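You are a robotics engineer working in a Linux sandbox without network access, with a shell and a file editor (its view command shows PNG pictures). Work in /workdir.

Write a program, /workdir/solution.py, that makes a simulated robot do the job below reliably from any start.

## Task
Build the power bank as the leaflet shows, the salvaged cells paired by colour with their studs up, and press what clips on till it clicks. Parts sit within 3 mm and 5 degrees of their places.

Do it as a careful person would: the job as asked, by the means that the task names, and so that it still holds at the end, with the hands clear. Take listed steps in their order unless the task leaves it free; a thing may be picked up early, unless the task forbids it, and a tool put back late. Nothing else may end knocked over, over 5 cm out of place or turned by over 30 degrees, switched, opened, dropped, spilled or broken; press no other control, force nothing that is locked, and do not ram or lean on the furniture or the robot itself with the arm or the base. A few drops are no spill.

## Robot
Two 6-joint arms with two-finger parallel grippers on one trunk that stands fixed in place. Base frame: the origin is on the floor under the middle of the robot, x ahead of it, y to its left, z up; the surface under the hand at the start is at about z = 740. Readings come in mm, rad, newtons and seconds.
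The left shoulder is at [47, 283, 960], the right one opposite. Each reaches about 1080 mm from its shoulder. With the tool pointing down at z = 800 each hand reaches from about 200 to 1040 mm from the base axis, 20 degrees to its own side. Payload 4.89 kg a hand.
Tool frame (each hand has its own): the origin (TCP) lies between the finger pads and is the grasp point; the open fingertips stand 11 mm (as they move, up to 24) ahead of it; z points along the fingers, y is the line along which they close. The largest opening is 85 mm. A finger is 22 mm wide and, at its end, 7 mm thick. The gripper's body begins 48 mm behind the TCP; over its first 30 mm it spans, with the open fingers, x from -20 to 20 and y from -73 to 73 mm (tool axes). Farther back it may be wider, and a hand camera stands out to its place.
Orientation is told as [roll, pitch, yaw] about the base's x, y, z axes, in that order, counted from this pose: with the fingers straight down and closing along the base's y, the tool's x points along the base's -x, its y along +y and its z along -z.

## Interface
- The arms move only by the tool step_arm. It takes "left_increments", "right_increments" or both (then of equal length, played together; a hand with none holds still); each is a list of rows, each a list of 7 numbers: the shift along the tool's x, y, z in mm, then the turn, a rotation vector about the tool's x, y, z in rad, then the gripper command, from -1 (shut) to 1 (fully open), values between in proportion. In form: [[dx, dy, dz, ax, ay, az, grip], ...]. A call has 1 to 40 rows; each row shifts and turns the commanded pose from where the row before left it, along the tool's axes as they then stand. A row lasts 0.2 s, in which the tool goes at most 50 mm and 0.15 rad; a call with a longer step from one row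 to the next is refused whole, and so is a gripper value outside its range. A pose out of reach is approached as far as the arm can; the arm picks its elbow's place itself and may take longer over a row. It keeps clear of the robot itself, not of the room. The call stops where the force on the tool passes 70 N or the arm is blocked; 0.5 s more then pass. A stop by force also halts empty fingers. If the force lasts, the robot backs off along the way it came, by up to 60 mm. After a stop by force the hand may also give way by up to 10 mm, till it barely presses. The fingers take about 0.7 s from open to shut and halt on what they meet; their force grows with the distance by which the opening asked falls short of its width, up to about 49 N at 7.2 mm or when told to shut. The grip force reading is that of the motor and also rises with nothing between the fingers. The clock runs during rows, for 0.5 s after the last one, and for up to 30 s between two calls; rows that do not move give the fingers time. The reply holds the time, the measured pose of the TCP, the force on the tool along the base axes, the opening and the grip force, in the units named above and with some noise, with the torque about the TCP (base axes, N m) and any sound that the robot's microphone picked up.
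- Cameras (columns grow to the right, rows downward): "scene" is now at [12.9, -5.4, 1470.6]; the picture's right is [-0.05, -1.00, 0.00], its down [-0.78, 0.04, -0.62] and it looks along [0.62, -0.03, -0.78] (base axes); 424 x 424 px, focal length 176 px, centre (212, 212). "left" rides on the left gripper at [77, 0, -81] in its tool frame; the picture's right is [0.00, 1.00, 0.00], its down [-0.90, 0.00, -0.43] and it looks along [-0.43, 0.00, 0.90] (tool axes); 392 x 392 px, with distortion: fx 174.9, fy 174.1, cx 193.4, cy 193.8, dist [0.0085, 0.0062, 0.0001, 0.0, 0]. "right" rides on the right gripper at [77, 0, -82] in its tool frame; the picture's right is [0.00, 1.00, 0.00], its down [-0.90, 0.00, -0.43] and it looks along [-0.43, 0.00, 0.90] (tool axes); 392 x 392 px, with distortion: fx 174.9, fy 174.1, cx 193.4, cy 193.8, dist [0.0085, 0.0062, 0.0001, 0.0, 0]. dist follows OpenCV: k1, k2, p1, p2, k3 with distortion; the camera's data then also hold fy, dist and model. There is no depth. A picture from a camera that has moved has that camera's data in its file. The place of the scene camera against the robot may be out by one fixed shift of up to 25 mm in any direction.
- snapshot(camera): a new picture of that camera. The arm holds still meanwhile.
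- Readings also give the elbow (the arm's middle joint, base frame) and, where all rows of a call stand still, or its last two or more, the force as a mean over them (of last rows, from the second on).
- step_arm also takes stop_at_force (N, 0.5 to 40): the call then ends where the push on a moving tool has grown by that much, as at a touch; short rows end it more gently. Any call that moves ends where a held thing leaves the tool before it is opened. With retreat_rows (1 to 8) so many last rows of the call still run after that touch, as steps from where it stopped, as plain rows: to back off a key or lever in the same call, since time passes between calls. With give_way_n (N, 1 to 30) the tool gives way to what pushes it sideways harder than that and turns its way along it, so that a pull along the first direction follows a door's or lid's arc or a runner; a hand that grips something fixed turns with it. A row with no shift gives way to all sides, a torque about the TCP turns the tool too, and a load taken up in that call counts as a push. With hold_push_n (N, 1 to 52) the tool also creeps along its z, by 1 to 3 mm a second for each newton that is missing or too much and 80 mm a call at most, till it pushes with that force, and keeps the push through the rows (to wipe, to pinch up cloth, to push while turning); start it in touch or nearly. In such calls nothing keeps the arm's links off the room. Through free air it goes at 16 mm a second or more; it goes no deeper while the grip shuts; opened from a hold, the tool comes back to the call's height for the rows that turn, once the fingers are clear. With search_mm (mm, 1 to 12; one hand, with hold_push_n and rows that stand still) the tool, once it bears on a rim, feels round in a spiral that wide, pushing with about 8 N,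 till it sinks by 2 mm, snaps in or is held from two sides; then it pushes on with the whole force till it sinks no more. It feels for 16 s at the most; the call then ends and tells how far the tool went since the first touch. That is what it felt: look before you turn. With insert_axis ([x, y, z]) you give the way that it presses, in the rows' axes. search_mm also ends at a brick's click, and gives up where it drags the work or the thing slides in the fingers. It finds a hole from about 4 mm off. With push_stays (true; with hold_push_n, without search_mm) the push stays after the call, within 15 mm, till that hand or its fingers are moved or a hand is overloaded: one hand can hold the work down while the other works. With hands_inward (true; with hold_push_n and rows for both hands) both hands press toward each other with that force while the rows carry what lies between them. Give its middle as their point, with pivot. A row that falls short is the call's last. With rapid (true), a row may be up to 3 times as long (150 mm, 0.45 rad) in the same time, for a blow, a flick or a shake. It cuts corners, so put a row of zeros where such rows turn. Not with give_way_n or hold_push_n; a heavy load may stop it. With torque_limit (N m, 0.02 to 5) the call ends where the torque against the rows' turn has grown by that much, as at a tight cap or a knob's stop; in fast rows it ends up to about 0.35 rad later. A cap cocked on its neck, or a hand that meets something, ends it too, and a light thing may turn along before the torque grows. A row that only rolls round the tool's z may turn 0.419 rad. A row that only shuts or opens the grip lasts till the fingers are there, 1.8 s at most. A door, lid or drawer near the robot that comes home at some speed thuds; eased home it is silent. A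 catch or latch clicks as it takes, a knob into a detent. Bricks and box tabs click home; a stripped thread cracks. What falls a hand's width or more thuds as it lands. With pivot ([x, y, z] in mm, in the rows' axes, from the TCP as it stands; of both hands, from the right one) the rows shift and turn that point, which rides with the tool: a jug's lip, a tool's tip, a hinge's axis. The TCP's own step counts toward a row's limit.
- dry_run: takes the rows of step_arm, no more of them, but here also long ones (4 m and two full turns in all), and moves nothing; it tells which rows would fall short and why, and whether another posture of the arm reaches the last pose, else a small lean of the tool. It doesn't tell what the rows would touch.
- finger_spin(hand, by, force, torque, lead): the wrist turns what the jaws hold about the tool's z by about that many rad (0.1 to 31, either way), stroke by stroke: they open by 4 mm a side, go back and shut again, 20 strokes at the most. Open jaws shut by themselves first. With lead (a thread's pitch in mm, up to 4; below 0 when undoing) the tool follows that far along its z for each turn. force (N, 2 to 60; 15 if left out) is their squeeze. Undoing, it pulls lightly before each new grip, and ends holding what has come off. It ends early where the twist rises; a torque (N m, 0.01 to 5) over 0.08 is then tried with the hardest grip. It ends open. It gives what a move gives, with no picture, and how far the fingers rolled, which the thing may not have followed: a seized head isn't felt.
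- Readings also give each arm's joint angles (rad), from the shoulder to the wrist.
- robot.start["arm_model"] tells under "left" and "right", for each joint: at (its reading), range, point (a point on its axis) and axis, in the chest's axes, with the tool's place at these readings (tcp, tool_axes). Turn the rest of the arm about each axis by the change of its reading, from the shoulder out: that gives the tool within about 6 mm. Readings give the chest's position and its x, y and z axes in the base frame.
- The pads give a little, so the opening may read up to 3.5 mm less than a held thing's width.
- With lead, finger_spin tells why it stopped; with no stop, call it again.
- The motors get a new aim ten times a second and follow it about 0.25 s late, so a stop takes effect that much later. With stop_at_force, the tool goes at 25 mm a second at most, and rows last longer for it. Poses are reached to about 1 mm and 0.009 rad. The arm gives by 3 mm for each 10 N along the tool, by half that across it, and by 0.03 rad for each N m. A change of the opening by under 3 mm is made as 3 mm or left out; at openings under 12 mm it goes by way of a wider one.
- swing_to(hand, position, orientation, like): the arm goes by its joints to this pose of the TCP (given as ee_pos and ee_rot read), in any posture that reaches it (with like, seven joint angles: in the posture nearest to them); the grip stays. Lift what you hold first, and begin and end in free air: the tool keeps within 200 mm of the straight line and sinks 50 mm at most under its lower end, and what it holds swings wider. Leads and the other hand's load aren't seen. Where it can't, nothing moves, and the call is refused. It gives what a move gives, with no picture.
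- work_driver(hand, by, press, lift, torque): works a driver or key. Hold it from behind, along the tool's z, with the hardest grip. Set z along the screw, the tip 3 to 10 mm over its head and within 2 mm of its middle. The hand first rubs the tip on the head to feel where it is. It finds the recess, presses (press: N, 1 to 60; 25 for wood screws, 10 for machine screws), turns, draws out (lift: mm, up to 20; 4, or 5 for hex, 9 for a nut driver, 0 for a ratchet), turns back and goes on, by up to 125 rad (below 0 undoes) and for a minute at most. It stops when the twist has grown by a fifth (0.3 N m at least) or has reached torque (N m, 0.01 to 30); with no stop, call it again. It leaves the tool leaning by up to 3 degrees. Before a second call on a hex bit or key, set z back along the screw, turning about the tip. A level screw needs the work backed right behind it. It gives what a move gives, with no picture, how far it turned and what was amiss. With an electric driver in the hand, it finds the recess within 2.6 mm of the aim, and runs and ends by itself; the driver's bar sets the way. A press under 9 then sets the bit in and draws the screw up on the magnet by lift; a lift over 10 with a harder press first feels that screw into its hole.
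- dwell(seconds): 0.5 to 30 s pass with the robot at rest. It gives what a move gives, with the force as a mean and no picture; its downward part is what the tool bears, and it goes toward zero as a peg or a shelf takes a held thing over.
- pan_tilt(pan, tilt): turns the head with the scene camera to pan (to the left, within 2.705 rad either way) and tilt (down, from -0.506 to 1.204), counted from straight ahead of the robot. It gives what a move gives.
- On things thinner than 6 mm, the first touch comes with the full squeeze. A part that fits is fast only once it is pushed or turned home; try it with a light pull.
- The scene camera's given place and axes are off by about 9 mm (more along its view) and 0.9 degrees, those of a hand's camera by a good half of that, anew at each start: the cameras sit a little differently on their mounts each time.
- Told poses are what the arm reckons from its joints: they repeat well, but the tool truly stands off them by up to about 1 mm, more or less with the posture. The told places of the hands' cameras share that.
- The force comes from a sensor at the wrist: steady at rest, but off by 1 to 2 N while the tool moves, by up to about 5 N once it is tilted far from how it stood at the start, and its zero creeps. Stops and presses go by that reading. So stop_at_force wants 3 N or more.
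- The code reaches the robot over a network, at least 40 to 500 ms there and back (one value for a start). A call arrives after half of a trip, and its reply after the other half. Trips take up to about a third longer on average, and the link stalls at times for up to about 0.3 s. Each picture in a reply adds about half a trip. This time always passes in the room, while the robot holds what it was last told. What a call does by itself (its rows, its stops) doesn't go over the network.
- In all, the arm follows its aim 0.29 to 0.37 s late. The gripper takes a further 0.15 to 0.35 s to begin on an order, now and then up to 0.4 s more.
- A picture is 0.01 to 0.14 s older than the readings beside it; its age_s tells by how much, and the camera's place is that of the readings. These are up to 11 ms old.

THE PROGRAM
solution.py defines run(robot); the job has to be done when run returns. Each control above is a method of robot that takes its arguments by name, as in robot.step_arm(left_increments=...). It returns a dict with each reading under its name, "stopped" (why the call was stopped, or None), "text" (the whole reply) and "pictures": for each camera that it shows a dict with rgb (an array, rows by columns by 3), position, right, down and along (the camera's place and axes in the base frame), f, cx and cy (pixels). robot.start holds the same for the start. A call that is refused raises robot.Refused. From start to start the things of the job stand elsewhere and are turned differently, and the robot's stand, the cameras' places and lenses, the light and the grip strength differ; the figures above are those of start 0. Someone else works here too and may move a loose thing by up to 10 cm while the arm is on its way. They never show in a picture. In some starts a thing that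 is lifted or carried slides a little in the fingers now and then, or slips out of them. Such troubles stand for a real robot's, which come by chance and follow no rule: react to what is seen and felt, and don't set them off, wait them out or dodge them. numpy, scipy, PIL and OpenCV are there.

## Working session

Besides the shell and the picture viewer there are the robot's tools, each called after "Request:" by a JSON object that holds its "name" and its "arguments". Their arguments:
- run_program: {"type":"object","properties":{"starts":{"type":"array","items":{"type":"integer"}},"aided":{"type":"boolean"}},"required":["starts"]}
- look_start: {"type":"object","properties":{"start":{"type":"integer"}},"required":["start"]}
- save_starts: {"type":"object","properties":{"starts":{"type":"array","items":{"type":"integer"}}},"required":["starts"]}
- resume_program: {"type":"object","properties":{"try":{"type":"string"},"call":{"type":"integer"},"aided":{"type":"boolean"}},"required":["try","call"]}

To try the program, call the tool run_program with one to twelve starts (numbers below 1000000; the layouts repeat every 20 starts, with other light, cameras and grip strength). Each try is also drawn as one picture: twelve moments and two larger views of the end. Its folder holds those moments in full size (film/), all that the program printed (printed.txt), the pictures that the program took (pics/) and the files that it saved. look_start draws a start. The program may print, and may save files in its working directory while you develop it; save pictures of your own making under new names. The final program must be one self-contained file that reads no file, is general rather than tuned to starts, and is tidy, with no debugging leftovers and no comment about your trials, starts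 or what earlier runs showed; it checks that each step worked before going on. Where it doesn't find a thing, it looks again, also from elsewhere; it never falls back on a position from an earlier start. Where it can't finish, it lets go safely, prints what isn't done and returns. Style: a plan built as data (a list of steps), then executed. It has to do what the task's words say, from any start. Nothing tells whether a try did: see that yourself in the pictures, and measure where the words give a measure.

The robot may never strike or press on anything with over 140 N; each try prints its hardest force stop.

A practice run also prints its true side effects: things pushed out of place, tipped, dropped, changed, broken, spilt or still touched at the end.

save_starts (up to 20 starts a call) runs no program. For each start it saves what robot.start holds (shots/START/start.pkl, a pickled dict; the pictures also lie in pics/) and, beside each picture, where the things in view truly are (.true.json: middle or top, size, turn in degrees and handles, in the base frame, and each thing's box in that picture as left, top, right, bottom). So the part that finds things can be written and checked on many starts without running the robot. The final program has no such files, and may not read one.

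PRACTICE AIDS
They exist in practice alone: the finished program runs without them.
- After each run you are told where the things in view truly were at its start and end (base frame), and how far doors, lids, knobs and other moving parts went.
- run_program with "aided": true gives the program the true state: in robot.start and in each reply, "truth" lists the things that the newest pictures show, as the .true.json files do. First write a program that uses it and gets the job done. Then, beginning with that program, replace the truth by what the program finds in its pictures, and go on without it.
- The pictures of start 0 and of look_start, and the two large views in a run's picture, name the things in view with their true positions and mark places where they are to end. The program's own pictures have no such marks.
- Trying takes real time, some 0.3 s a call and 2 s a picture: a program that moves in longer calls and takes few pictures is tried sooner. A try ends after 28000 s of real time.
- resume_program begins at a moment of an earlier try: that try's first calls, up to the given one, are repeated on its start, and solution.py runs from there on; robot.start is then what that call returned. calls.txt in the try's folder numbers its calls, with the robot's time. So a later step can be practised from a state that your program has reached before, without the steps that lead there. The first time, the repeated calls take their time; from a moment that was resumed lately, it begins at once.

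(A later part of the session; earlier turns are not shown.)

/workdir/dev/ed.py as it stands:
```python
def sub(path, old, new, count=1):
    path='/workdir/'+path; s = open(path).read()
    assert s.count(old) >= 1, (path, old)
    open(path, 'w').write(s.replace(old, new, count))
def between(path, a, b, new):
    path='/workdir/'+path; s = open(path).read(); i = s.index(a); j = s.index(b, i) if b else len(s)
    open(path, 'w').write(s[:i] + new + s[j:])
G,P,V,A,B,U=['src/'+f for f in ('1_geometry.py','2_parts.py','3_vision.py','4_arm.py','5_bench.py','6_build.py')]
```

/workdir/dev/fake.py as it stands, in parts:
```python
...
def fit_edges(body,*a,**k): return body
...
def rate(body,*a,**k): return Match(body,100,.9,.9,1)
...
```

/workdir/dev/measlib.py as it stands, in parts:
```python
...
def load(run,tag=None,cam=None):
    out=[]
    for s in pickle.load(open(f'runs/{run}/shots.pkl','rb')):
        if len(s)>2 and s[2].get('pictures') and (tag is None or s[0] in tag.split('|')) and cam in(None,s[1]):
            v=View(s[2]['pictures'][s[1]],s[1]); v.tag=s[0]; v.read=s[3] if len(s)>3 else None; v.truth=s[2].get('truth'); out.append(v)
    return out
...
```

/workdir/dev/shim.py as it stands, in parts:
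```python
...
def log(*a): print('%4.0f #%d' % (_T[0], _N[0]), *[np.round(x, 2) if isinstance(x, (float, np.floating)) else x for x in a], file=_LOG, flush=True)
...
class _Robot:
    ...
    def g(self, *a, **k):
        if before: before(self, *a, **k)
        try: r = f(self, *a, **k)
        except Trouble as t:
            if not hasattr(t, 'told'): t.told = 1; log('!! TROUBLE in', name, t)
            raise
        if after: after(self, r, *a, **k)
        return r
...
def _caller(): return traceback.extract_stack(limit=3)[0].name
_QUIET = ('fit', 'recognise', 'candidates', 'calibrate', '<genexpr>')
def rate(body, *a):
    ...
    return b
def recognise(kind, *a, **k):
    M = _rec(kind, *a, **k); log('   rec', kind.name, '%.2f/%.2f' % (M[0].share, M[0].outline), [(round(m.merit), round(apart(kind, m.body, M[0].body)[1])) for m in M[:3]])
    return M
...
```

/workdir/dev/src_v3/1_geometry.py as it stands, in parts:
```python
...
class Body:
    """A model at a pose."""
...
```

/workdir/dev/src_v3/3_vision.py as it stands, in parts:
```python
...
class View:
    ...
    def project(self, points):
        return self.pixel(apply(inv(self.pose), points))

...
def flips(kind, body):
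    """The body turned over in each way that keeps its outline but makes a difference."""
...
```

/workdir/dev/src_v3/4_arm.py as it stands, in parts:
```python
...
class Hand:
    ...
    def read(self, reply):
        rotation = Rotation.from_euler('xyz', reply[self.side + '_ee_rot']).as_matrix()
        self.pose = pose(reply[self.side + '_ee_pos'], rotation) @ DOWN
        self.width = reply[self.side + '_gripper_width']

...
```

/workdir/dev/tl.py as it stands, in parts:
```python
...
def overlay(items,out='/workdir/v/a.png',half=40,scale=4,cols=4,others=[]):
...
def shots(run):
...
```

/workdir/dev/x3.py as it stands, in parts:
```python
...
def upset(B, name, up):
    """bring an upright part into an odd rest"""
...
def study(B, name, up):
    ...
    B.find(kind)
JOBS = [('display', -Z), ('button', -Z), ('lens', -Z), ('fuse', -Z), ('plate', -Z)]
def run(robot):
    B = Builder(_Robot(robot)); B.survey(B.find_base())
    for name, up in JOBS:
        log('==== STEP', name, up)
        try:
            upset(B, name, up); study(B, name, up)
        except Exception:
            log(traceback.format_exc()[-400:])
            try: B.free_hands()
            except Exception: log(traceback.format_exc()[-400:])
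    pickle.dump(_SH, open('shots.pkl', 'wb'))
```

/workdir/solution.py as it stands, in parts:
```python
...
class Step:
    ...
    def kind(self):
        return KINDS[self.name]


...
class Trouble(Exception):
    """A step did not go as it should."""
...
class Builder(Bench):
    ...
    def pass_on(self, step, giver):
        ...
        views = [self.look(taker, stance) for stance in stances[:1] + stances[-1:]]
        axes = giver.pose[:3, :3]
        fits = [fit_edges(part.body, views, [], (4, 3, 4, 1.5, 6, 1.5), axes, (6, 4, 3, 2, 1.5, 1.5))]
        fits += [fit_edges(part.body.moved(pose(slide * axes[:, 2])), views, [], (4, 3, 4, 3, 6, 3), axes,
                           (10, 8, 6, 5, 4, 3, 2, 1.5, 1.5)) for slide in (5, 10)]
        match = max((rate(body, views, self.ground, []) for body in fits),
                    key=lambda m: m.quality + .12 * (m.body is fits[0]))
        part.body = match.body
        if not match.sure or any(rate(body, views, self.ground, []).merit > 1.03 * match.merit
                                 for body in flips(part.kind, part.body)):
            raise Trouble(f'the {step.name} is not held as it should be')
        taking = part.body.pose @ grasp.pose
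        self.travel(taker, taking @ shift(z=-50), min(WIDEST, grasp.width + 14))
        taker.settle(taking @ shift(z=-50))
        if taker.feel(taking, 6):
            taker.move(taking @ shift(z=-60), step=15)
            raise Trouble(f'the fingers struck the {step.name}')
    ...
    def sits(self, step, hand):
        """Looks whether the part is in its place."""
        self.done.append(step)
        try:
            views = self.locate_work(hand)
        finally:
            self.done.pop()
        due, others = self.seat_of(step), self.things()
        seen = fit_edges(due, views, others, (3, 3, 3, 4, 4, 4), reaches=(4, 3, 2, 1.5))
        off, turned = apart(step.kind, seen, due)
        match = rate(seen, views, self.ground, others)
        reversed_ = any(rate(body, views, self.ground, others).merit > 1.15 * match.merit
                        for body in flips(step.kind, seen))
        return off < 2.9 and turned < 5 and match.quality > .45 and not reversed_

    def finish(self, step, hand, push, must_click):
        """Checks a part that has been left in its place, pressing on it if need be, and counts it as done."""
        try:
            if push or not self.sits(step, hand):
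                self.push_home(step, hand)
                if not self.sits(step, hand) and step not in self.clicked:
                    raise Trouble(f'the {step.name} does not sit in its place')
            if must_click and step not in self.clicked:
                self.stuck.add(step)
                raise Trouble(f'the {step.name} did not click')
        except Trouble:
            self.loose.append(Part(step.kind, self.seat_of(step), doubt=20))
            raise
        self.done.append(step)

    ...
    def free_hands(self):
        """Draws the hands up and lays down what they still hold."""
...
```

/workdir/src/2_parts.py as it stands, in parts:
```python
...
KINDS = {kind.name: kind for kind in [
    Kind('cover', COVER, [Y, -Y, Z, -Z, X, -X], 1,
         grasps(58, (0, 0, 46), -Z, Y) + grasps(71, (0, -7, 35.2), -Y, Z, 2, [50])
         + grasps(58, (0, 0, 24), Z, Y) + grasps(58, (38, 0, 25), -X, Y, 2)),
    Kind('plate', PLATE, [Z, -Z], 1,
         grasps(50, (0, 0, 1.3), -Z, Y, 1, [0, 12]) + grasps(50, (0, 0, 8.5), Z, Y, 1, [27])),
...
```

```bash
cd /workdir && grep -v "rate\|stock\|calibrate" runs/023_start0/log.txt | cut -c1-190 | head -120
```

```text
  64 #35 survey
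  64 #35 ==== STEP display [-0. -0. -1.]
  88 #40    rec display 0.69/1.00 [(797, 0), (503, 180), (110, 180)]
  88 #40    rec lens 0.42/0.79 [(153, 0), (161, 90), (160, 90)]
  88 #40 examine display 2 [759.9 -98.9 750.6] [ -0.   -0.  -19.2] [([760.0, -99.0, 750.0], -19.0, 0)]
  88 #40 pick r [ 770.3 -102.5  772.2][ -0.   -0.  -19.2] 32
  95 #42    arm r [6] [770.6, -102.4, 772.2] F [-1.2, 0.1, 0.9] w 31.6 
  95 #43    fit pick 1 moved [ 0.5 -0.1 -0.2] [-0.  -0.   0.2]
  95 #43    fit pick 3 moved [0.1 0.  0.1] [-0.  -0.   0.1]
  98 #44 grip r 18.0 off [ 0.2  0.  -0.1][ 0. -0.  0.]
  98 #45    held display truth-exp in tool [-0.  -0.3 -0.1] tilt 0 yaw -19.0 [  0.1  -0.  -19. ]
 101 #46 pass_on
 110 #49    held display truth-exp in tool [ 0.4 -0.   1.1] tilt 90 yaw 38.0 [90.1 50.1 38. ]
 116 #51    held display truth-exp in tool [ 0.4 -0.   1.1] tilt 90 yaw 38.0 [90.1 50.1 38. ]
 116 #51    fit pass_on 2 moved [-0.7  1.1  0.4] [1.2 0.7 1.2]
 116 #51    fit pass_on 2 moved [ 3.   1.8 -1.2] [11.9  1.8  7.8]
 116 #51    fit pass_on 2 moved [ 6.5 -2.7 -2. ] [8.8 2.8 5.7]
 125 #54    arm l [6] [568.4, 11.1, 992.4] F [2.2, -1.8, -3.5] w 31.6 
 128 #55 grip l 18.0 off [-0.   0.   0.5][0.  0.2 0. ]
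 128 #56    held display truth-exp in tool [-0.2 -0.2  0.3] tilt 90 yaw 38.0 [93.2 50.3 41.4]
 128 #56    held display truth-exp in tool [ 0.4 -0.   1.1] tilt 90 yaw 38.0 [90.1 50.1 38. ]
 136 #59 set_down
 144 #61    arm l [4] [524.1, 19.7, 772.9] F [0.2, 0.1, 0.2] w 18.0 stopped in row 11 (left hand): force
 161 #67 STUDY display [-0. -0. -1.] 185 2 [([539.0, 20.0, 750.0], 0.0, 180)]
 161 #67    rec display 0.79/1.00 [(567, 0), (567, 180), (21, 180)]
 161 #67    best up [-0. -0. -1.]
 169 #71 STUDY display [-0. -0. -1.] 135 2 [([539.0, 20.0, 750.0], 0.0, 180)]
 169 #71    rec display 0.85/1.00 [(609, 0), (609, 180), (23, 180)]
 169 #71    best up [-0. -0. -1.]
 177 #75    rec display 0.79/1.00 [(567, 0), (567, 180)]
 185 #79    rec display 0.81/1.00 [(562, 0), (562, 180)]
 185 #79 examine display 4 [538.7  20.1 750.6] [180.    0.   -0.4] [([539.0, 20.0, 750.0], 0.0, 180)]
 185 #79 pick l [553.7  20.  771.8][-0.   0.  -0.4] 32
 194 #82    arm l [6] [554.1, 20.4, 772.0] F [0.0, 0.2, -0.4] w 32.4 
 194 #83    fit pick 1 moved [ 0.3 -0.2 -0.1] [0.  0.  0.1]
 194 #83    fit pick 5 moved [ 0.  -0.1  0. ] [0.  0.  0.2]
 197 #84 grip l 18.0 off [0.3 0.  0.2][0.  0.1 0. ]
 197 #85    held display truth-exp in tool [-0.2 -0.3 -0.4] tilt 180 yaw 0.0 [179.8   0.   -0. ]
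 200 #86 pass_on
 207 #89    held display truth-exp in tool [0.  0.6 1.2] tilt 89 yaw 41.0 [ 90.4 -49.9  37.4]
 213 #91    held display truth-exp in tool [0.  0.6 1.2] tilt 89 yaw 41.0 [ 90.4 -49.9  37.4]
 213 #91    fit pass_on 2 moved [ 1.2 -1.1 -0.9] [-0.6  0.1  1.2]
 213 #91    fit pass_on 2 moved [-0.6  2.1 -0.7] [ 0.5  1.5 -3. ]
 213 #91    fit pass_on 2 moved [-0.4  1.   0.8] [  2.6  -4.8 -17.1]
 220 #93    arm r [6] [598.8, -23.2, 971.1] F [-2.1, 1.1, -0.4] w 32.0 
 223 #94 grip r 18.0 off [0.5 0.  0.3][0.  0.1 0. ]
 223 #95    held display truth-exp in tool [0.  0.6 1.2] tilt 89 yaw 41.0 [ 90.4 -49.9  37.4]
 223 #95    held display truth-exp in tool [0.6 0.2 0.4] tilt 89 yaw 41.0 [ 89.5 -49.5  39.1]
 234 #98 set_down
 246 #100    arm r [4] [527.1, -20.1, 772.7] F [0.7, -0.2, 1.4] w 18.0 stopped in row 11 (right hand): force
 264 #106    rec display 0.72/0.99 [(838, 0), (551, 180), (153, 180)]
 264 #106 examine display 2 [538.9 -19.7 750.4] [ 0. -0. -0.] [([539.0, -20.0, 750.0], 0.0, 0)]
 264 #106 ==== STEP button [-0. -0. -1.]
 277 #111    rec button 0.82/1.00 [(159, 0), (163, 90), (153, 90)]
 277 #111    rec plate 0.69/0.85 [(2415, 0), (2082, 180), (2063, 180)]
 277 #111 examine button 2 [767.5 191.8 751.1] [-0.  -0.  -3.4] [([768.0, 192.0, 751.0], 176.0, 0)]
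 277 #111 pick l [767.5 191.8 775.7][-0.  -0.  -3.4] 28
 287 #115    arm l [6] [767.6, 191.4, 775.1] F [-0.1, -0.3, -0.2] w 28.4 
 287 #116    fit pick 1 moved [ 0.2  0.  -0. ] [-0.  0. -0.]
 287 #116    fit pick 3 moved [ 0.  -0.   0.1] [-0.  -0.  -1.2]
 290 #117 grip l 13.6 off [ 0.1  0.  -0.6][ 0.  -0.1  0. ]
 290 #118    held button truth-exp in tool [-0.4  0.6  0.1] tilt 0 yaw 176.0 [-0.  -0.  -3.1]
 292 #119 pass_on
 304 #122    held button truth-exp in tool [ 0.4 -0.7 -0.6] tilt 89 yaw 142.0 [-89.3  49.6 -37.5]
 309 #124    held button truth-exp in tool [ 0.4 -0.7 -0.6] tilt 89 yaw 142.0 [-89.3  49.6 -37.5]
 309 #124    fit pass_on 2 moved [-0.6 -1.4 -0.5] [-1.   0.8 -1.2]
 309 #124    fit pass_on 2 moved [-1.1  0.8 -1.1] [ 3.  -2.2  1.9]
 309 #124    fit pass_on 2 moved [ 0.8 -0.7 -0.8] [ 1.7 -0.9  2. ]
 309 #124 !! TROUBLE in pass_on the button is not held as it should be
 309 #124 *pick); B.pass_on(st, pick[0]); B.set_down(B.other(pick[0]), standing_on(up))
                                ~~~~~~~~~^^^^^^^^^^^^^
  File "solution.py", line 1719, in g
    try: r = f(self, *a, **k)
             ~^^^^^^^^^^^^^^^
  File "solution.py", line 1474, in pass_on
    raise Trouble(f'the {step.name} is not held as it should be')
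<run_path>.Trouble: the button is not held as it should be

 309 #124 free_hands
 316 #125 set_down
 323 #127    arm l [4] [538.3, 40.6, 775.0] F [-0.1, -0.2, -0.2] w 13.6 stopped in row 11 (left hand): force
 327 #129 ==== STEP lens [-0. -0. -1.]
 340 #134    rec lens 0.47/0.84 [(173, 0), (198, 90), (176, 180)]
 340 #134 examine lens 2 [790.8 -44.8 753.1] [-0.  -0.   0.5] [([791.0, -45.0, 753.0], -24.0, 0)]
 340 #134 pick r [790.8 -44.8 775.7][-0.  -0.  30.5] 34
 346 #136    arm r [6] [791.3, -44.8, 776.0] F [0.8, 0.1, 0.3] w 33.6 
 346 #137    fit pick 1 moved [0.7 0.5 0.1] [0.  0.  0.2]
 346 #137    fit pick 3 moved [0.1 0.1 0.4] [-0.  -0.   1.6]
 348 #138 grip r 20.0 off [ 0.3  0.  -0. ][-0.   0.2 -0. ]
 348 #139    held lens truth-exp in tool [ 0.1 -0.   0.7] tilt 0 yaw -24.0 [ 0.  -0.   0.6]
 351 #140 pass_on
 361 #143    held lens truth-exp in tool [ 0.1 -0.3  0.8] tilt 90 yaw -142.0 [90.  80.2 37.6]
 367 #145    held lens truth-exp in tool [ 0.1 -0.3  0.8] tilt 90 yaw -142.0 [90.  80.2 37.6]
 367 #145    fit pass_on 2 moved [-1.4  0.7  1.1] [1.4 1.2 1.9]
 367 #145    fit pass_on 2 moved [ 1.6 -3.1  1.1] [0.7 1.  2.3]
 367 #145    fit pass_on 2 moved [ 4.5 -7.   1.1] [0.7 0.9 2.3]
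 367 #145 !! TROUBLE in pass_on the lens is not held as it should be
 367 #145 , *pick); B.pass_on(st, pick[0]); B.set_down(B.other(pick[0]), standing_on(up))
                                ~~~~~~~~~^^^^^^^^^^^^^
  File "solution.py", line 1719, in g
    try: r = f(self, *a, **k)
             ~^^^^^^^^^^^^^^^
  File "solution.py", line 1474, in pass_on
    raise Trouble(f'the {step.name} is not held as it should be')
<run_path>.Trouble: the lens is not held as it should be

 367 #145 free_hands
 374 #146 set_down
 381 #148    arm r [4] [519.0, -80.1, 776.3] F [-0.3, 0.4, 0.5] w 20.0 stopped in row 11 (right hand): force
 385 #150 ==== STEP fuse [-0. -0. -1.]
 396 #155    rec fuse 0.45/1.00 [(267, 0), (200, 180)]
 396 #155 examine fuse 2 [422.9 118.4 744.2] [ 0.   0.  27.3] [([423.0, 119.0, 744.0], -153.0, 0)]
 396 #155 pick l [432.6 123.4 766.3][ 0.   0.  27.3] 26
 402 #157    arm l [6] [432.7, 123.3, 766.6] F [-0.1, -0.2, -0.4] w 26.0 
 402 #158    fit pick 1 moved [-0.  0.  0.] [0. 0. 1.]
 404 #159 !! TROUBLE in pick the fuse is not between the fingers
 404 #159 t
    B.pick(part, views, *pick); B.pass_on(st, pick[0]); B.set_down(B.other(pick[0]), standing_on(up))
    ~~~~~~^^^^^^^^^^^^^^^^^^^^
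  File "solution.py", line 1719, in g
```

```bash
cd /workdir && grep -v "stock\|calibrate" runs/023_start0/log.txt | sed -n '/#157/,$p' | grep -v "^ *File\|^   *[~^]\|^    [a-zB]" | cut -c1-190 | head -40; cat dev/tl.py | head -60
```

```text
 402 #157    arm l [6] [432.7, 123.3, 766.6] F [-0.1, -0.2, -0.4] w 26.0 
 402 #158    fit pick 1 moved [-0.  0.  0.] [0. 0. 1.]
 402 #158    rate pick merit -372 share -0.79 outline 0.20 view 1.00
 404 #159 !! TROUBLE in pick the fuse is not between the fingers
 404 #159 t
<run_path>.Trouble: the fuse is not between the fingers

 404 #159 free_hands
 406 #160 ==== STEP plate [-0. -0. -1.]
 414 #164    rec plate 0.76/0.79 [(2788, 0), (2470, 180), (2465, 180)]
 414 #164    rec blue cell 0.80/0.88 [(814, 0), (504, 180)]
 414 #164 examine plate 2 [763.7 275.6 751.5] [  -0.     0.  -118.3] [([764.0, 276.0, 751.0], -118.0, 0)]
 414 #164 pick l [763.7 275.6 768.1][ 0.  -0.  61.7] 64
 424 #167    arm l [6] [763.3, 275.7, 767.8] F [-0.1, -0.5, -0.4] w 64.4 
 424 #168    fit pick 1 moved [0.1 0.4 0.4] [ 0. -0.  0.]
 424 #168    rate pick merit 2081 share 0.57 outline 0.89 view 1.00
 424 #168    fit pick 3 moved [0.  0.2 0.3] [ 0. -0.  0.]
 427 #169 grip l 49.6 off [-0.3  0.  -0.6][ 0.  -0.1  0. ]
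 427 #170    held plate truth-exp in tool [0.2 0.4 0.9] tilt 0 yaw -118.0 [  -0.1   -0.1 -118.3]
 430 #171 pass_on
 438 #174    held plate truth-exp in tool [-0.1  0.7 -0.2] tilt 90 yaw -142.0 [  90.3   50.  -141.7]
 444 #176    held plate truth-exp in tool [-0.1  0.7 -0.2] tilt 90 yaw -142.0 [  90.3   50.  -141.7]
 444 #176    fit pass_on 2 moved [-0.7  0.2 -1.4] [-0.4 -0.2 -0.4]
 444 #176    fit pass_on 2 moved [-4.1  4.  -1.8] [-0.3 -0.1 -1. ]
 444 #176    fit pass_on 2 moved [-7.2  7.9 -1.8] [-0.3 -0.1 -1.1]
 444 #176 !! TROUBLE in pass_on the plate is not held as it should be
 444 #176  *pick); B.pass_on(st, pick[0]); B.set_down(B.other(pick[0]), standing_on(up))
<run_path>.Trouble: the plate is not held as it should be

 444 #176 free_hands
 451 #177 set_down
 459 #179    arm l [4] [737.8, 179.5, 771.1] F [0.0, -0.2, 0.2] w 49.6 stopped in row 11 (left hand): force
import pickle,glob,sys,os,time
import numpy as np
for f in sorted(glob.glob('/workdir/src/*.py')): exec(compile(open(f).read(),f,'exec'))
np.set_printoptions(suppress=True,precision=2,linewidth=200)
RUNS=sorted(glob.glob('/workdir/runs/01[45]_*'),key=lambda r:r[-2:])
def toolpose(r,h): return pose(r[h+'_ee_pos'],Rotation.from_euler('xyz',r[h+'_ee_rot']).as_matrix())@DOWN
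class Cam:
    def __init__(s): s.mount=np.eye(4); s.white=np.ones(3); s.tint=np.zeros(3)
def dataset(run):
    S=pickle.load(open(run+'/shots.pkl','rb')); cams={'left':Cam(),'right':Cam()}; V=[]; truth={}
    if os.path.exists(run+'/cams.pkl'):
        for k,d in pickle.load(open(run+'/cams.pkl','rb')).items(): cams[k].__dict__.update(d)
    for tag,side,r,last in S[1:]:
        v=View(r['pictures'][side],cams[side]); v.tag=tag; v.side=side; v.rgb=r['pictures'][side]['rgb']
        v.hands=[Body(gripper(round(last[h+'_gripper_width'])),toolpose(last,h)) for h in cams]; V.append(v)
        for t in r['truth']: truth[t['name'],tuple(t['centre'])]=t
    return V,cams,list(truth.values())
def overlay(items,out='/workdir/v/a.png',half=40,scale=4,cols=4,others=[]):
    ims=[]
    for v,b,*lab in items:
        c=np.round(v.project(b.centre)).astype(int); M=np.array([[-scale,0,(half+c[0])*scale],[0,-scale,(half+c[1])*scale]],float)
        im=cv2.warpAffine(v.rgb[:,:,::-1].copy(),M,(2*half*scale,)*2,flags=cv2.INTER_CUBIC); im=(255*(im/255.)**.75).astype(np.uint8)
        p=v.edges_of(b,others)[0]
        for q in v.project(apply(b.pose,p)):
            a=np.round(M@[*q,1]).astype(int)
            if 0<=a.min() and a.max()<im.shape[0]-1: im[a[1]:a[1]+1+(scale>3),a[0]:a[0]+1+(scale>3)]=(0,255,255)
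        if lab: cv2.putText(im,str(lab[0]),(2,12),0,.45,(255,255,0))
        ims.append(im)
    while len(ims)%cols: ims.append(ims[0]*0)
    cv2.imwrite(out,np.vstack([np.hstack(ims[i:i+cols]) for i in range(0,len(ims),cols)]))
def euler(T): return Rotation.from_matrix(T[:3,:3]).as_euler('xyz',True)

def kind_of(name):
    if 'bank base' in name: return BASE_KIND
    if 'work board' in name: return None
    if 'round cell' in name: return KINDS.get(name.split()[0]+' cell')
    return next((k for n,k in KINDS.items() if name.endswith(n) or n in('fuse',) and n in name),None)
def true_body(t):
    k=kind_of(t['name'])
    if not k: return None
    m=k.model; R=turn(Z,t['yaw'])
    if k.name in('cover','handle'): R=R@turn(X,90)
    if k.name=='board': R=R@turn(Y,-90)
    if 'cell' in k.name and t['tilt']>45: R=turn(Z,t['yaw']-90)@turn(Y,90)
    b=Body(m,pose(t['centre'])@R@shift(*-m.centre)); flat=t['tilt'] in(0,89,90) and t['foot_top_z'][0]>=740
    if flat: b=b.moved(shift(z=(746 if t['foot_top_z'][0]>743 else 740)-b.bottom))
    b.__dict__.update(kind=k,t=t,flat=flat)
    return b
def shots(run):
    out=[]
    for d in pickle.load(open(run+'/shots.pkl','rb')):
        c=Cam(); c.mount,c.white=d['mount'],d['white']; c.tint=d.get('tint',np.zeros(3)); v=View(d['pic'],c); v.rgb=d['pic']['rgb']; v.d=d; v.side=d['side']; v.n=d['n']
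        v.hands=[Body(gripper(round(w)),T) for T,w in d['hands']]; v.tool=d['hands'][d['side']=='right'][0]
        v.held=d['held'] and Body(KINDS[d['held'][0]].model,v.tool@d['held'][1]); v.name=d['held'] and d['held'][0]
        v.work=d['base'] is not None and Body(assembly(tuple(PLAN[:d['done']])),d['base']); v.ground=Ground(d['origin'])
        v.loose=[Body(KINDS[n].model,T) for n,T in d['loose']]; out.append(v)
    return out
```

```bash
cd /workdir && cat > dev/q1.py <<'E'
exec(open('/workdir/dev/tl.py').read())
V={v.n:v for v in shots('runs/023_start0')}
it=[]
for n in (49,51,89,91,122,124,143,145,174,176):
    v=V[n]; k=v.d['side']=='left'; g=v.d['hands'][k][0]
    # held by the other hand: take from the grip picture
    h=[x for x in V.values() if x.n<n and x.held][-1]
    b=Body(h.held.model,g@h.d['held'][1]); it.append((v,b,n))
    if n in(124,145,176,91,51):
        W=[x[0] for x in it[-2:]]; f=fit_edges(b,W,[],(4,3,4,1.5,6,1.5),g[:3,:3],(6,4,3,2,1.5,1.5)); m=rate(f,W,v.ground,[])
        print(n,'%.0f %.2f %.2f'%(m.merit,m.share,m.outline),[round(rate(x,W,v.ground,[]).merit) for x in flips(KINDS[h.name],f)])
overlay(it,half=30,scale=4,cols=5)
E
python3 dev/q1.py
```

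```text
51 506 0.75 0.83 [-315, -320, 506]
91 542 0.57 0.80 [228, 228, 236]
124 144 0.79 0.68 [156]
145 49 0.13 0.83 [27]
176 -176 -0.05 0.82 [-114, -162, -178]
```

View /workdir/v/a.png

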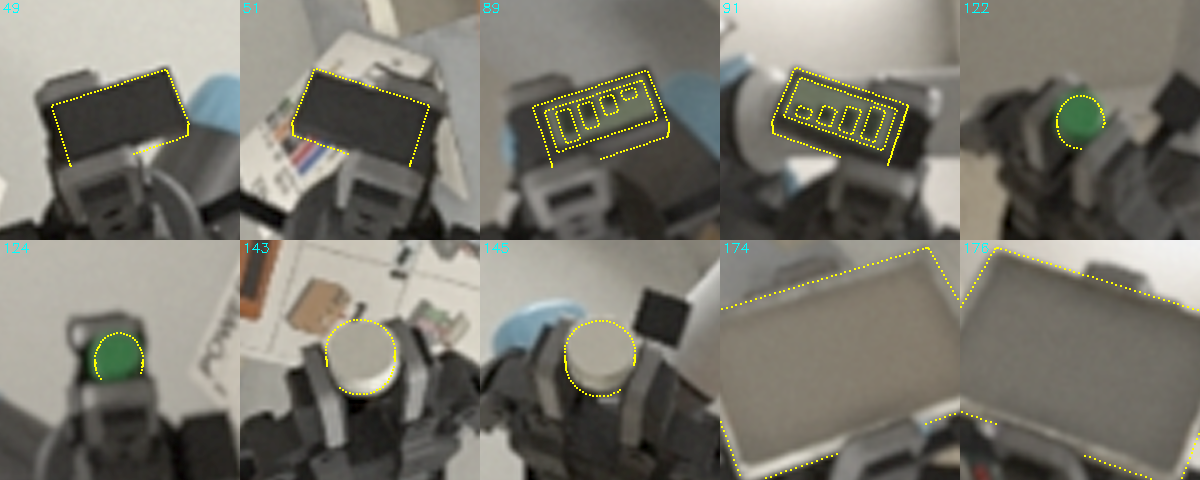

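```bash
cd /workdir && cat > /tmp/e.py <<'E'
exec(open('/workdir/dev/ed.py').read())
sub(V,"def recognise(",'''def seems_reversed(kind, match, views, ground, others, factor):
    """Whether the pictures bear the part out better, by this factor, when it is turned over."""
    return match.sure and not kind.bias and any(rate(body, views, ground, others).merit > factor * match.merit
                                                for body in flips(kind, match.body))


def recognise(''')
between(U,"        if not match.sure or any(rate(body, views, self.ground, []).merit > 1.03","            raise Trouble(f'the {step.name} is not held as",
"        if not match.sure and match.outline < .7 or seems_reversed(part.kind, match, views, self.ground, [], 1.03):\n")
between(U,"        reversed_ = any(","\n    def finish","""        return off < 2.9 and turned < 5 and match.quality > .45 \\
            and not seems_reversed(step.kind, match, views, self.ground, others, 1.15)
""")
sub('dev/x3.py',"JOBS = [('display', -Z), ('button', -Z), ('lens', -Z), ('fuse', -Z), ('plate', -Z)]","JOBS = [('button', -Z), ('lens', -Z), ('fuse', -Z), ('plate', -Z), ('button', X), ('lens', X), ('display', Y), ('fuse', Y)]")
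sub('dev/x3.py',"""            upset(B, name, up); study(B, name, up)
        except Exception:
            log(traceback.format_exc()[-400:])""","""            try: upset(B, name, up)
            except Trouble: B.free_hands(); upset(B, name, up)
            study(B, name, up)
        except Exception as e:
            log('EXC', repr(e), [f.lineno for f in traceback.extract_tb(e.__traceback__)])""")
sub('dev/shim.py',"_QUIET = ('fit', 'recognise', 'candidates', 'calibrate', '<genexpr>')","_QUIET = ('fit', 'recognise', 'candidates', 'calibrate', '<genexpr>', '<listcomp>')")
E
python3 /tmp/e.py; cat src/*.py dev/shim.py dev/x3.py > solution.py; python3 -m py_compile solution.py
```

```text
(no output)
```

Request:
{"name": "run_program", "arguments": {"starts": [12], "aided": true}}

```text
start 12: the program ran to its end; ended at 1308 s after 573 calls; force stops 0; side effects: none; picture: runs/024_start12/film.png
truly, at the start (base frame, mm): green round cell middle [583.0, 336.0, 778.0], turned -117.0 degrees; green round cell middle [641.0, 224.0, 778.0], turned 21.0 degrees; pink round cell middle [601.0, 387.0, 778.0], turned -10.0 degrees; pink round cell middle [559.0, 260.0, 778.0], turned -90.0 degrees; blue round cell middle [683.0, 344.0, 778.0], turned 150.0 degrees; blue round cell middle [598.0, 225.0, 778.0], turned 79.0 degrees; white contact plate middle [750.0, 248.0, 751.0], turned -25.0 degrees; blue power board middle [598.0, -194.0, 755.0], turned -78.0 degrees; red fuse link middle [514.0, 169.0, 750.0], turned -11.0 degrees; orange power bank cover middle [753.0, -209.0, 775.0], turned -87.0 degrees; charge display middle [746.0, 29.0, 750.0], turned -130.0 degrees; green power button middle [764.0, 147.0, 751.0], turned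 -175.0 degrees; white torch lens middle [528.0, -156.0, 753.0], turned -90.0 degrees; black carrying handle middle [581.0, -110.0, 752.0], turned -5.0 degrees; black barrel plug middle [458.0, -404.0, 745.0], turned -90.0 degrees; black barrel plug middle [458.0, -456.0, 745.0], turned -90.0 degrees
truly, at the end (base frame, mm): green round cell middle [583.0, 336.0, 778.0], turned -117.0 degrees; green round cell middle [641.0, 224.0, 778.0], turned 21.0 degrees; pink round cell middle [601.0, 387.0, 778.0], turned -10.0 degrees; pink round cell middle [559.0, 260.0, 778.0], turned -90.0 degrees; blue round cell middle [683.0, 344.0, 778.0], turned 150.0 degrees; blue round cell middle [598.0, 225.0, 778.0], turned 79.0 degrees; white contact plate middle [737.0, 221.0, 750.0], turned 0.0 degrees; blue power board middle [598.0, -194.0, 755.0], turned -78.0 degrees; red fuse link middle [539.0, 121.0, 750.0], turned 180.0 degrees; orange power bank cover middle [753.0, -209.0, 775.0], turned -87.0 degrees; charge display middle [658.0, -59.0, 750.0], turned -129.0 degrees; green power button middle [538.0, 1.0, 751.0], turned -151.0 degrees; white torch lens middle [519.0, 61.0, 753.0], turned -115.0 degrees; black carrying handle middle [581.0, -110.0, 752.0], turned -5.0 degrees; power bank base middle [649.0, 100.0, 757.0], turned -90.0 degrees; beige work board middle [759.0, 100.0, 747.0], turned -90.0 degrees
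```

```bash
cd /workdir && grep "STEP\|TROUBLE\|EXC\|STUDY\|best up\|grip\|heard\|examine" runs/024_start12/log.txt | cut -c1-150
```

```text
  77 #37 examine green cell 2 [640.7 225.  778.2] [ 0.  -0.   2.7] [([583.0, 336.0, 778.0], -117.0, 0), ([641.0, 224.0, 778.0], 21.0, 0)]
  77 #37 ==== STEP button [-0. -0. -1.]
  85 #41 examine button 2 [763.8 148.1 751. ] [0.  0.  3.1] [([764.0, 147.0, 751.0], -175.0, 0)]
  93 #45 grip l 13.7 off [-0.3  0.  -0.8][ 0.  -0.2  0. ]
 122 #57 !! TROUBLE in close_on the fingers did not close on the button
 144 #66 examine button 2 [538.7  22.8 751.2] [ 0.   0.  -2.3] [([539.0, 22.0, 751.0], -177.0, 0)]
 154 #70 grip l 13.7 off [-0.1  0.   0.6][-0. -0.  0.]
 190 #85 !! TROUBLE in close_on the fingers did not close on the button
 190 #85 EXC Trouble('the fingers did not close on the button') [1815, 1790, 1723, 1486, 1723, 1404]
 208 #90 ==== STEP lens [-0. -0. -1.]
 219 #95 examine lens 2 [ 527.8 -155.4  753. ] [ 0.  -0.  -4.2] [([528.0, -156.0, 753.0], -90.0, 0)]
 228 #99 grip r 19.7 off [-0.4  0.   0.3][ 0.  -0.2 -0. ]
 253 #109 grip l 19.7 off [ 0.2  0.  -0.4][0.  0.1 0. ]
 287 #122 STUDY lens [-0. -0. -1.] 185 2 [([659.0, -57.0, 753.0], 87.0, 180)]
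 287 #122    best up [1. 0. 0.]
 294 #126 STUDY lens [-0. -0. -1.] 135 2 [([659.0, -57.0, 753.0], 87.0, 180)]
 294 #126    best up [0. 0. 1.]
 302 #130 examine lens 2 [658.4 -57.  752.6] [-180.    -0.    -3.5] [([659.0, -57.0, 753.0], 87.0, 180)]
 311 #134 grip r 19.9 off [-0.7  0.   0.7][-0. -0.  0.]
 336 #144 grip l 19.9 off [-0.1  0.   0.4][ 0.  -0.2 -0. ]
 366 #156 examine lens 2 [658.6 -56.5 753.2] [ 0.  -0.   0.2] [([659.0, -58.0, 753.0], -90.0, 0)]
 366 #156 ==== STEP fuse [-0. -0. -1.]
 374 #160 examine fuse 2 [513.7 170.2 750. ] [  0.   -0.  169.1] [([514.0, 169.0, 750.0], -11.0, 0)]
 388 #168 grip l 12.0 off [0.3 0.  0.3][0.  0.2 0. ]
 413 #178 grip r 12.0 off [-0.4  0.   0.5][ 0.  -0.3  0. ]
 444 #190 STUDY fuse [-0. -0. -1.] 185 2 [([721.0, -39.0, 750.0], -180.0, 180)]
 444 #190    best up [-0. -0. -1.]
 451 #194 STUDY fuse [-0. -0. -1.] 135 2 [([721.0, -39.0, 750.0], -180.0, 180)]
 451 #194    best up [-0. -0. -1.]
 458 #198 examine fuse 2 [721.  -38.8 749.8] [180.    0.   -0.2] [([721.0, -39.0, 750.0], -180.0, 180)]
 471 #205 grip r 12.0 off [0.6 0.  0. ][0.  0.2 0. ]
 503 #219 grip l 12.0 off [-0.   0.   0.5][0.  0.1 0. ]
 540 #231 examine fuse 2 [718.2 -38.  750.1] [-0.   0.  -0.2] [([718.0, -39.0, 750.0], -180.0, 0)]
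 540 #231 ==== STEP plate [-0. -0. -1.]
 548 #235 examine plate 2 [750.3 249.9 751.4] [ -0.    0.  -27.1] [([750.0, 248.0, 751.0], -25.0, 0)]
 556 #239 grip l 49.7 off [ 0.5  0.  -1. ][ 0.  -0.2  0. ]
 587 #250 grip r 49.7 off [-0.1  0.   0.1][ 0.  -0.4  0. ]
 620 #263 STUDY plate [-0. -0. -1.] 185 2 [([559.0, 61.0, 750.0], -45.0, 178)]
 620 #263    best up [-0. -0. -1.]
 628 #267 STUDY plate [-0. -0. -1.] 135 2 [([559.0, 61.0, 750.0], -45.0, 178)]
 628 #267    best up [-0. -0. -1.]
 643 #275 examine plate 4 [560.3  60.6 750.6] [-180.    -0.   -44.7] [([559.0, 61.0, 750.0], -45.0, 178)]
 651 #279 grip l 49.7 off [-0.1  0.  -0.4][ 0.  -0.3  0. ]
 683 #290 !! TROUBLE in pass_on the fingers struck the plate
 683 #290 EXC Trouble('the fingers struck the plate') [1816, 1806, 1723, 1485]
 701 #295 ==== STEP button [1. 0. 0.]
 709 #299 examine button 2 [539.7  23.  751.1] [ 0.  -0.   2.4] [([540.0, 22.0, 751.0], -144.0, 0)]
 719 #305 grip l 13.2 off [-0.  0. -0.][-0.  -0.3 -0. ]
 751 #319 grip r 13.9 off [0.2 0.  0.2][0.  0.1 0. ]
 785 #332 STUDY button [1. 0. 0.] 185 2 [([538.0, 1.0, 753.0], -89.0, 92)]
 785 #332    best up [0. 0. 1.]
 792 #336 STUDY button [1. 0. 0.] 135 2 [([538.0, 1.0, 753.0], -89.0, 92)]
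 792 #336    best up [0. 0. 1.]
 800 #340 examine button 2 [538.2   1.9 753.2] [179.6 -90.  177.4] [([538.0, 1.0, 753.0], -89.0, 92)]
 813 #348 grip l 13.7 off [ 0.   0.  -0.9][ 0.  -0.1  0. ]
 839 #359 grip r 13.2 off [-0.2  0.  -0. ][-0.   0.1  0. ]
 866 #371 examine button 2 [538.3   1.8 750.8] [ 0.  -0.  -2.2] [([538.0, 1.0, 751.0], -151.0, 0)]
 866 #371 ==== STEP lens [1. 0. 0.]
 873 #375 examine lens 2 [658.8 -57.3 753. ] [ 0.  -0.  -6.5] [([659.0, -58.0, 753.0], -90.0, 0)]
 883 #379 grip r 19.9 off [-0.1  0.  -0.7][ 0.  -0.1 -0. ]
 898 #386 !! TROUBLE in pass_on the lens is not held as it should be
 924 #395 examine lens 2 [516.4  61.3 752.9] [ 0.  -0.   5.1] [([516.0, 61.0, 753.0], -116.0, 0)]
 941 #403 grip l 19.9 off [0.  0.  0.1][ 0.  -0.3  0. ]
 972 #417 grip r 19.9 off [ 0.6  0.  -0.5][-0.  -0.1  0. ]
1006 #430 STUDY lens [1. 0. 0.] 185 2 [([520.0, 62.0, 756.0], -92.0, 90)]
1006 #430    best up [1. 0. 0.]
1013 #434 STUDY lens [1. 0. 0.] 135 2 [([520.0, 62.0, 756.0], -92.0, 90)]
1013 #434    best up [1. 0. 0.]
1020 #438 examine lens 2 [519.8  63.3 756.2] [179.5 -90.  178.5] [([520.0, 62.0, 756.0], -92.0, 90)]
1029 #442 grip l 19.7 off [0.4 0.  0.1][0.  0.1 0. ]
1054 #453 grip r 19.9 off [-0.4  0.  -0.3][-0. -0. -0.]
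1080 #465 examine lens 2 [518.7  61.5 753. ] [ 0.  -0.  -8.1] [([519.0, 61.0, 753.0], -115.0, 0)]
1080 #465 ==== STEP display [0. 1. 0.]
1094 #470 examine display 2 [746.   30.1 750.6] [  -0.    -0.  -129.8] [([746.0, 29.0, 750.0], -130.0, 0)]
1104 #474 grip l 34.1 off [-0.1  0.   0.9][ 0.  -0.1 -0. ]
1122 #484 examine display 2 [659.2 -58.3 750.6] [  -0.    -0.  -129.8] [([659.0, -59.0, 750.0], -130.0, 0)]
1141 #490 grip r 18.0 off [-0.   0.   0.1][ 0.  -0.1  0. ]
1159 #500 examine display 2 [658.4 -58.9 750.3] [  -0.   -0. -129.] [([658.0, -59.0, 750.0], -129.0, 0)]
1159 #500 EXC TypeError('Value after * must be an iterable, not NoneType') [1814, 1790]
1162 #501 ==== STEP fuse [0. 1. 0.]
1169 #505 examine fuse 2 [718.1 -38.5 749.9] [-0.   0.   0.2] [([718.0, -39.0, 750.0], -180.0, 0)]
1178 #509 grip r 12.0 off [0.  0.  0.1][ 0.  -0.2  0. ]
1202 #520 grip l 7.9 off [-0.1  0.  -0.3][ 0.  -0.3  0. ]
1227 #532 STUDY fuse [0. 1. 0.] 185 2 [([538.0, 121.0, 752.0], 180.0, 90)]
1227 #532    best up [0. 1. 0.]
1234 #536 STUDY fuse [0. 1. 0.] 135 2 [([538.0, 121.0, 752.0], 180.0, 90)]
1234 #536    best up [0. 1. 0.]
1241 #540 examine fuse 2 [537.8 122.7 752.3] [90.   0.  -0.2] [([538.0, 121.0, 752.0], 180.0, 90)]
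1254 #547 grip l 7.9 off [-0.2  0.  -0.6][0.  0.2 0. ]
1282 #561 grip r 12.0 off [-0.4  0.   0.4][ 0.  -0.1  0. ]
1307 #573 examine fuse 2 [538.6 121.8 749.9] [-0.   0.  -0.1] [([539.0, 121.0, 750.0], 180.0, 0)]
```

```bash
cd /workdir && awk '{n=substr($2,2)+0} (n>=50&&n<=57)||(n>=78&&n<=85)||(n>=283&&n<=290)||(n>=383&&n<=386)' runs/024_start12/log.txt | cut -c1-170; cat > dev/q2.py <<'E'
exec(open('/workdir/dev/tl.py').read())
V=shots('runs/024_start12'); ims=[]
def crop(v,c,lab,half=13,scale=8):
    c=v.project(np.array(c)); M=np.array([[-scale,0,(half+c[0])*scale],[0,-scale,(half+c[1])*scale]],float)
    im=cv2.warpAffine(v.rgb[:,:,::-1].copy(),M,(2*half*scale,)*2,flags=cv2.INTER_CUBIC); im=(255*(im/255.)**.7).astype(np.uint8)
    im=cv2.resize(im,(200,200)); cv2.putText(im,lab,(2,12),0,.45,(255,0,0)); return im
for v in V:
    for t in v.d['truth']:
        if 'button' in t['name'] and (v.n in(43,44,45,299,303,304) or 329<v.n<349): ims.append(crop(v,t['centre'],'%d t%d'%(v.n,t['tilt']),half=int(13*185/np.linalg.norm(v.eye-t['centre']))))
ims=ims[:12]
while len(ims)%6: ims.append(ims[0]*0)
cv2.imwrite('v/a.png',np.vstack([np.hstack(ims[i:i+6]) for i in range(0,len(ims),6)]))
E
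python3 dev/q2.py
```

```text
 103 #50    held button truth-exp in tool [-0.1  0.6 -0.1] tilt 90 yaw -142.0 [-90.  -50.1  38.2]
 109 #52    held button truth-exp in tool [0.3 0.2 0.7] tilt 90 yaw -142.0 [-90.  -50.1  38.2]
 109 #52    fit pass_on 2 moved [ 0.9 -1.2 -0. ] [ 1.7  1.3 -1.7]
 109 #52    fit pass_on 2 moved [2.4 0.6 0.5] [ 0.5  0.5 -0.6]
 109 #52    fit pass_on 2 moved [-3.7  5.8  0.1] [ 1.5  1.2 -2.7]
 116 #54    arm r [6] [606.1, -23.0, 978.0] F [-1.7, -2.1, -2.2] w 25.9 
 118 #55    arm r [] [606.4, -24.1, 978.3] F [-0.7, -2.0, -1.6] w 9.1 stopped in row 2 (right hand): the held thing left the tool; the commanded pose is now the measured 
 122 #57 !! TROUBLE in close_on the fingers did not close on the button
 122 #57 free_hands
 184 #82    arm r [6] [573.2, -25.8, 978.4] F [-2.2, 0.2, -1.0] w 25.9 
 190 #85 !! TROUBLE in close_on the fingers did not close on the button
 190 #85 EXC Trouble('the fingers did not close on the button') [1815, 1790, 1723, 1486, 1723, 1404]
 190 #85 free_hands
 666 #284    held plate truth-exp in tool [ 1.2 -0.1  0.3] tilt 92 yaw -34.0 [ 90.6  49.8 -37.7]
 671 #286    held plate truth-exp in tool [ 1.2 -0.1  0.3] tilt 92 yaw -34.0 [ 90.6  49.8 -37.7]
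 671 #286    fit pass_on 2 moved [-1.1  0.2  0.8] [ 1.9 -2.   1.7]
 671 #286    fit pass_on 2 moved [2.  4.1 0.8] [ 1.9 -2.1  1.7]
 671 #286    fit pass_on 2 moved [5.1 8.  0.8] [ 1.9 -2.   1.7]
 681 #289    arm r [6] [571.1, -24.5, 972.5] F [-0.7, 0.8, -0.9] w 64.3 the right forearm leant on something, up to 76 N | hardest press of base, trunk or arm so far: 76 
 683 #290    arm r [] [549.7, -65.7, 968.8] F [-0.9, 1.2, -0.8] w 64.3 hardest press of base, trunk or arm so far: 76 N | stops so far: 1
 683 #290 !! TROUBLE in pass_on the fingers struck the plate
 683 #290 EXC Trouble('the fingers struck the plate') [1816, 1806, 1723, 1485]
 683 #290 free_hands
 893 #383    arm l [] [550.3, 76.4, 960.3] F [-1.8, -1.0, -1.4] w 85.2 hardest press of base, trunk or arm so far: 76 N | stops so far: 1
 893 #384    held lens truth-exp in tool [ 0.  -0.   1.2] tilt 45 yaw 4.0 [  0.2 -45.2  89.7]
 898 #385    arm l [] [551.2, 76.2, 960.3] F [-2.4, -1.2, -1.4] w 85.2 hardest press of base, trunk or arm so far: 76 N | stops so far: 1
 898 #386    held lens truth-exp in tool [0.6 0.3 0.5] tilt 45 yaw 4.0 [  0.2 -45.2  89.7]
 898 #386    fit pass_on 2 moved [-1.3 -0.6 -0.2] [-3.5 -2.2 -2.2]
 898 #386    fit pass_on 2 moved [-1.6 -4.2  3.3] [-6.8 -4.5 -4.6]
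 898 #386    fit pass_on 2 moved [-1.  -3.1  2.1] [ 0.4 -0.9 -1. ]
 898 #386 !! TROUBLE in pass_on the lens is not held as it should be
 898 #386 free_hands
```

View /workdir/v/a.png

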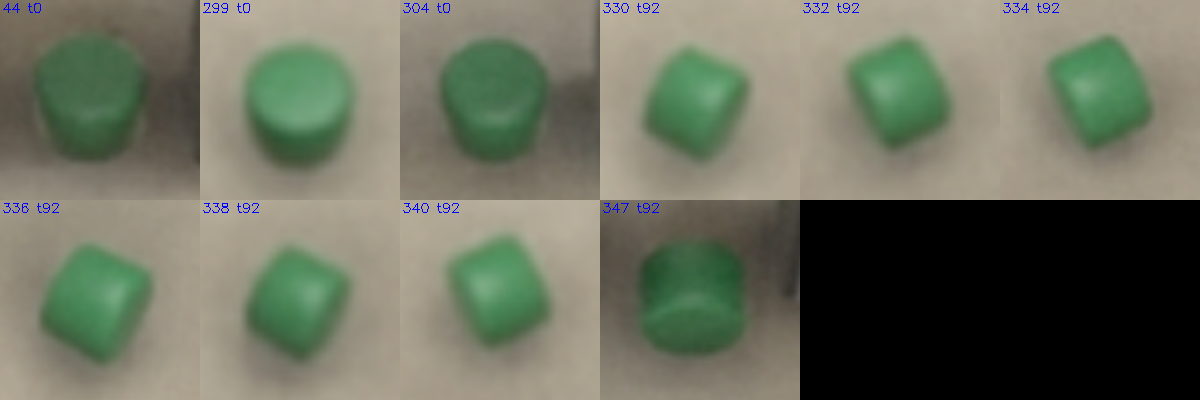

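```bash
cd /workdir && ls runs/024_start12/film; cat runs/024_start12/printed.txt | head; sed -n 286,292p runs/024_start12/calls.txt | cut -c1-200; grep -h "leant" runs/*/log.txt | cut -c1-200; python3 - <<'E'
import pickle,numpy as np
np.set_printoptions(suppress=True,precision=2,linewidth=200)
S=pickle.load(open('/workdir/shots/0/start.pkl','rb'))
for k,v in S['arm_model']['right'].items(): print(k,np.array(v).round(2).tolist())
for d in pickle.load(open('/workdir/runs/024_start12/shots.pkl','rb')):
    if d['n'] in (284,286): print(d['n'],[h[0][:3].round(2).tolist() for h in d['hands']])
E
```

```text
00_0s.png
01_39s.png
02_85s.png
03_132s.png
04_197s.png
05_282s.png
06_451s.png
07_621s.png
08_813s.png
09_952s.png
10_1123s.png
11_1308s.png
286 671.5 s snapshot
287 675.5 s step_arm
288 676.8 s step_arm
289 681.1 s step_arm
290 683.0 s step_arm
291 690.2 s step_arm
292 693.8 s step_arm
 681 #289    arm r [6] [571.1, -24.5, 972.5] F [-0.7, 0.8, -0.9] w 64.3 the right forearm leant on something, up to 76 N | hardest press of base, trunk or arm so far: 76 N | stops so far: 1 | stopped 
at [0.26, 0.26, 0.0, 1.57, 1.83, 1.57, 0.26]
range [[-2.97, 2.97], [-1.66, 1.95], [0.0, 0.0], [0.03, 2.86], [-1.15, 4.76], [-2.97, 2.97], [-3.05, 3.05]]
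point [[60.0, -420.0, 0.0], [24.8, -286.6, 0.0], [24.8, -286.6, 0.0], [164.2, -385.3, 410.6], [530.3, -288.7, 309.0], [497.9, -165.9, 309.0], [594.6, -140.4, 208.9]]
axis [[0.0, 0.0, 1.0], [-0.26, 0.97, 0.0], [0.0, 0.0, 0.0], [-0.26, 0.97, 0.0], [0.26, -0.97, 0.0], [-0.97, -0.26, 0.0], [-0.0, 0.0, -1.0]]Traceback (most recent call last):
  File "<stdin>", line 4, in <module>
numpy._core._exceptions._UFuncOutputCastingError: Cannot cast ufunc 'multiply' output from dtype('float64') to dtype('bool') with casting rule 'same_kind'
```

```bash
cd /workdir && python3 - <<'E'
import pickle,numpy as np
np.set_printoptions(suppress=True,precision=2,linewidth=200)
S=pickle.load(open('/workdir/shots/0/start.pkl','rb'))
print({k:v for k,v in S['arm_model']['right'].items() if k not in('at','range','point','axis')})
for d in pickle.load(open('/workdir/runs/024_start12/shots.pkl','rb')):
    if d['n'] in (284,286): print(d['n'],[h[0][:3].round(2).tolist() for h in d['hands']])
E
python3 - <<'E'
import cv2
a=cv2.imread('/workdir/runs/024_start12/film/07_621s.png'); print(a.shape); cv2.imwrite('/workdir/v/a.png',a)
E
```

```text
{'slides': [False, False, False, False, False, False, False], 'tcp': [594.6, -140.4, 66.9], 'tool_axes': [[-1.0, 0.0001, 0.0002], [0.0001, 1.0, 0.0001], [-0.0002, 0.0001, -1.0]]}
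284 [[[-0.51, -0.6, -0.62, 586.7], [0.4, 0.47, -0.79, 24.2], [0.76, -0.65, -0.0, 1001.8]], [[0.74, 0.27, 0.62, 539.8], [-0.58, -0.21, 0.79, -77.7], [0.34, -0.94, 0.0, 971.3]]]
286 [[[-0.51, -0.6, -0.62, 586.7], [0.4, 0.47, -0.79, 24.2], [0.76, -0.65, -0.0, 1001.8]], [[-0.38, -0.69, 0.62, 539.9], [0.32, 0.53, 0.79, -77.9], [-0.87, 0.5, 0.01, 971.3]]]
(400, 640, 3)
```

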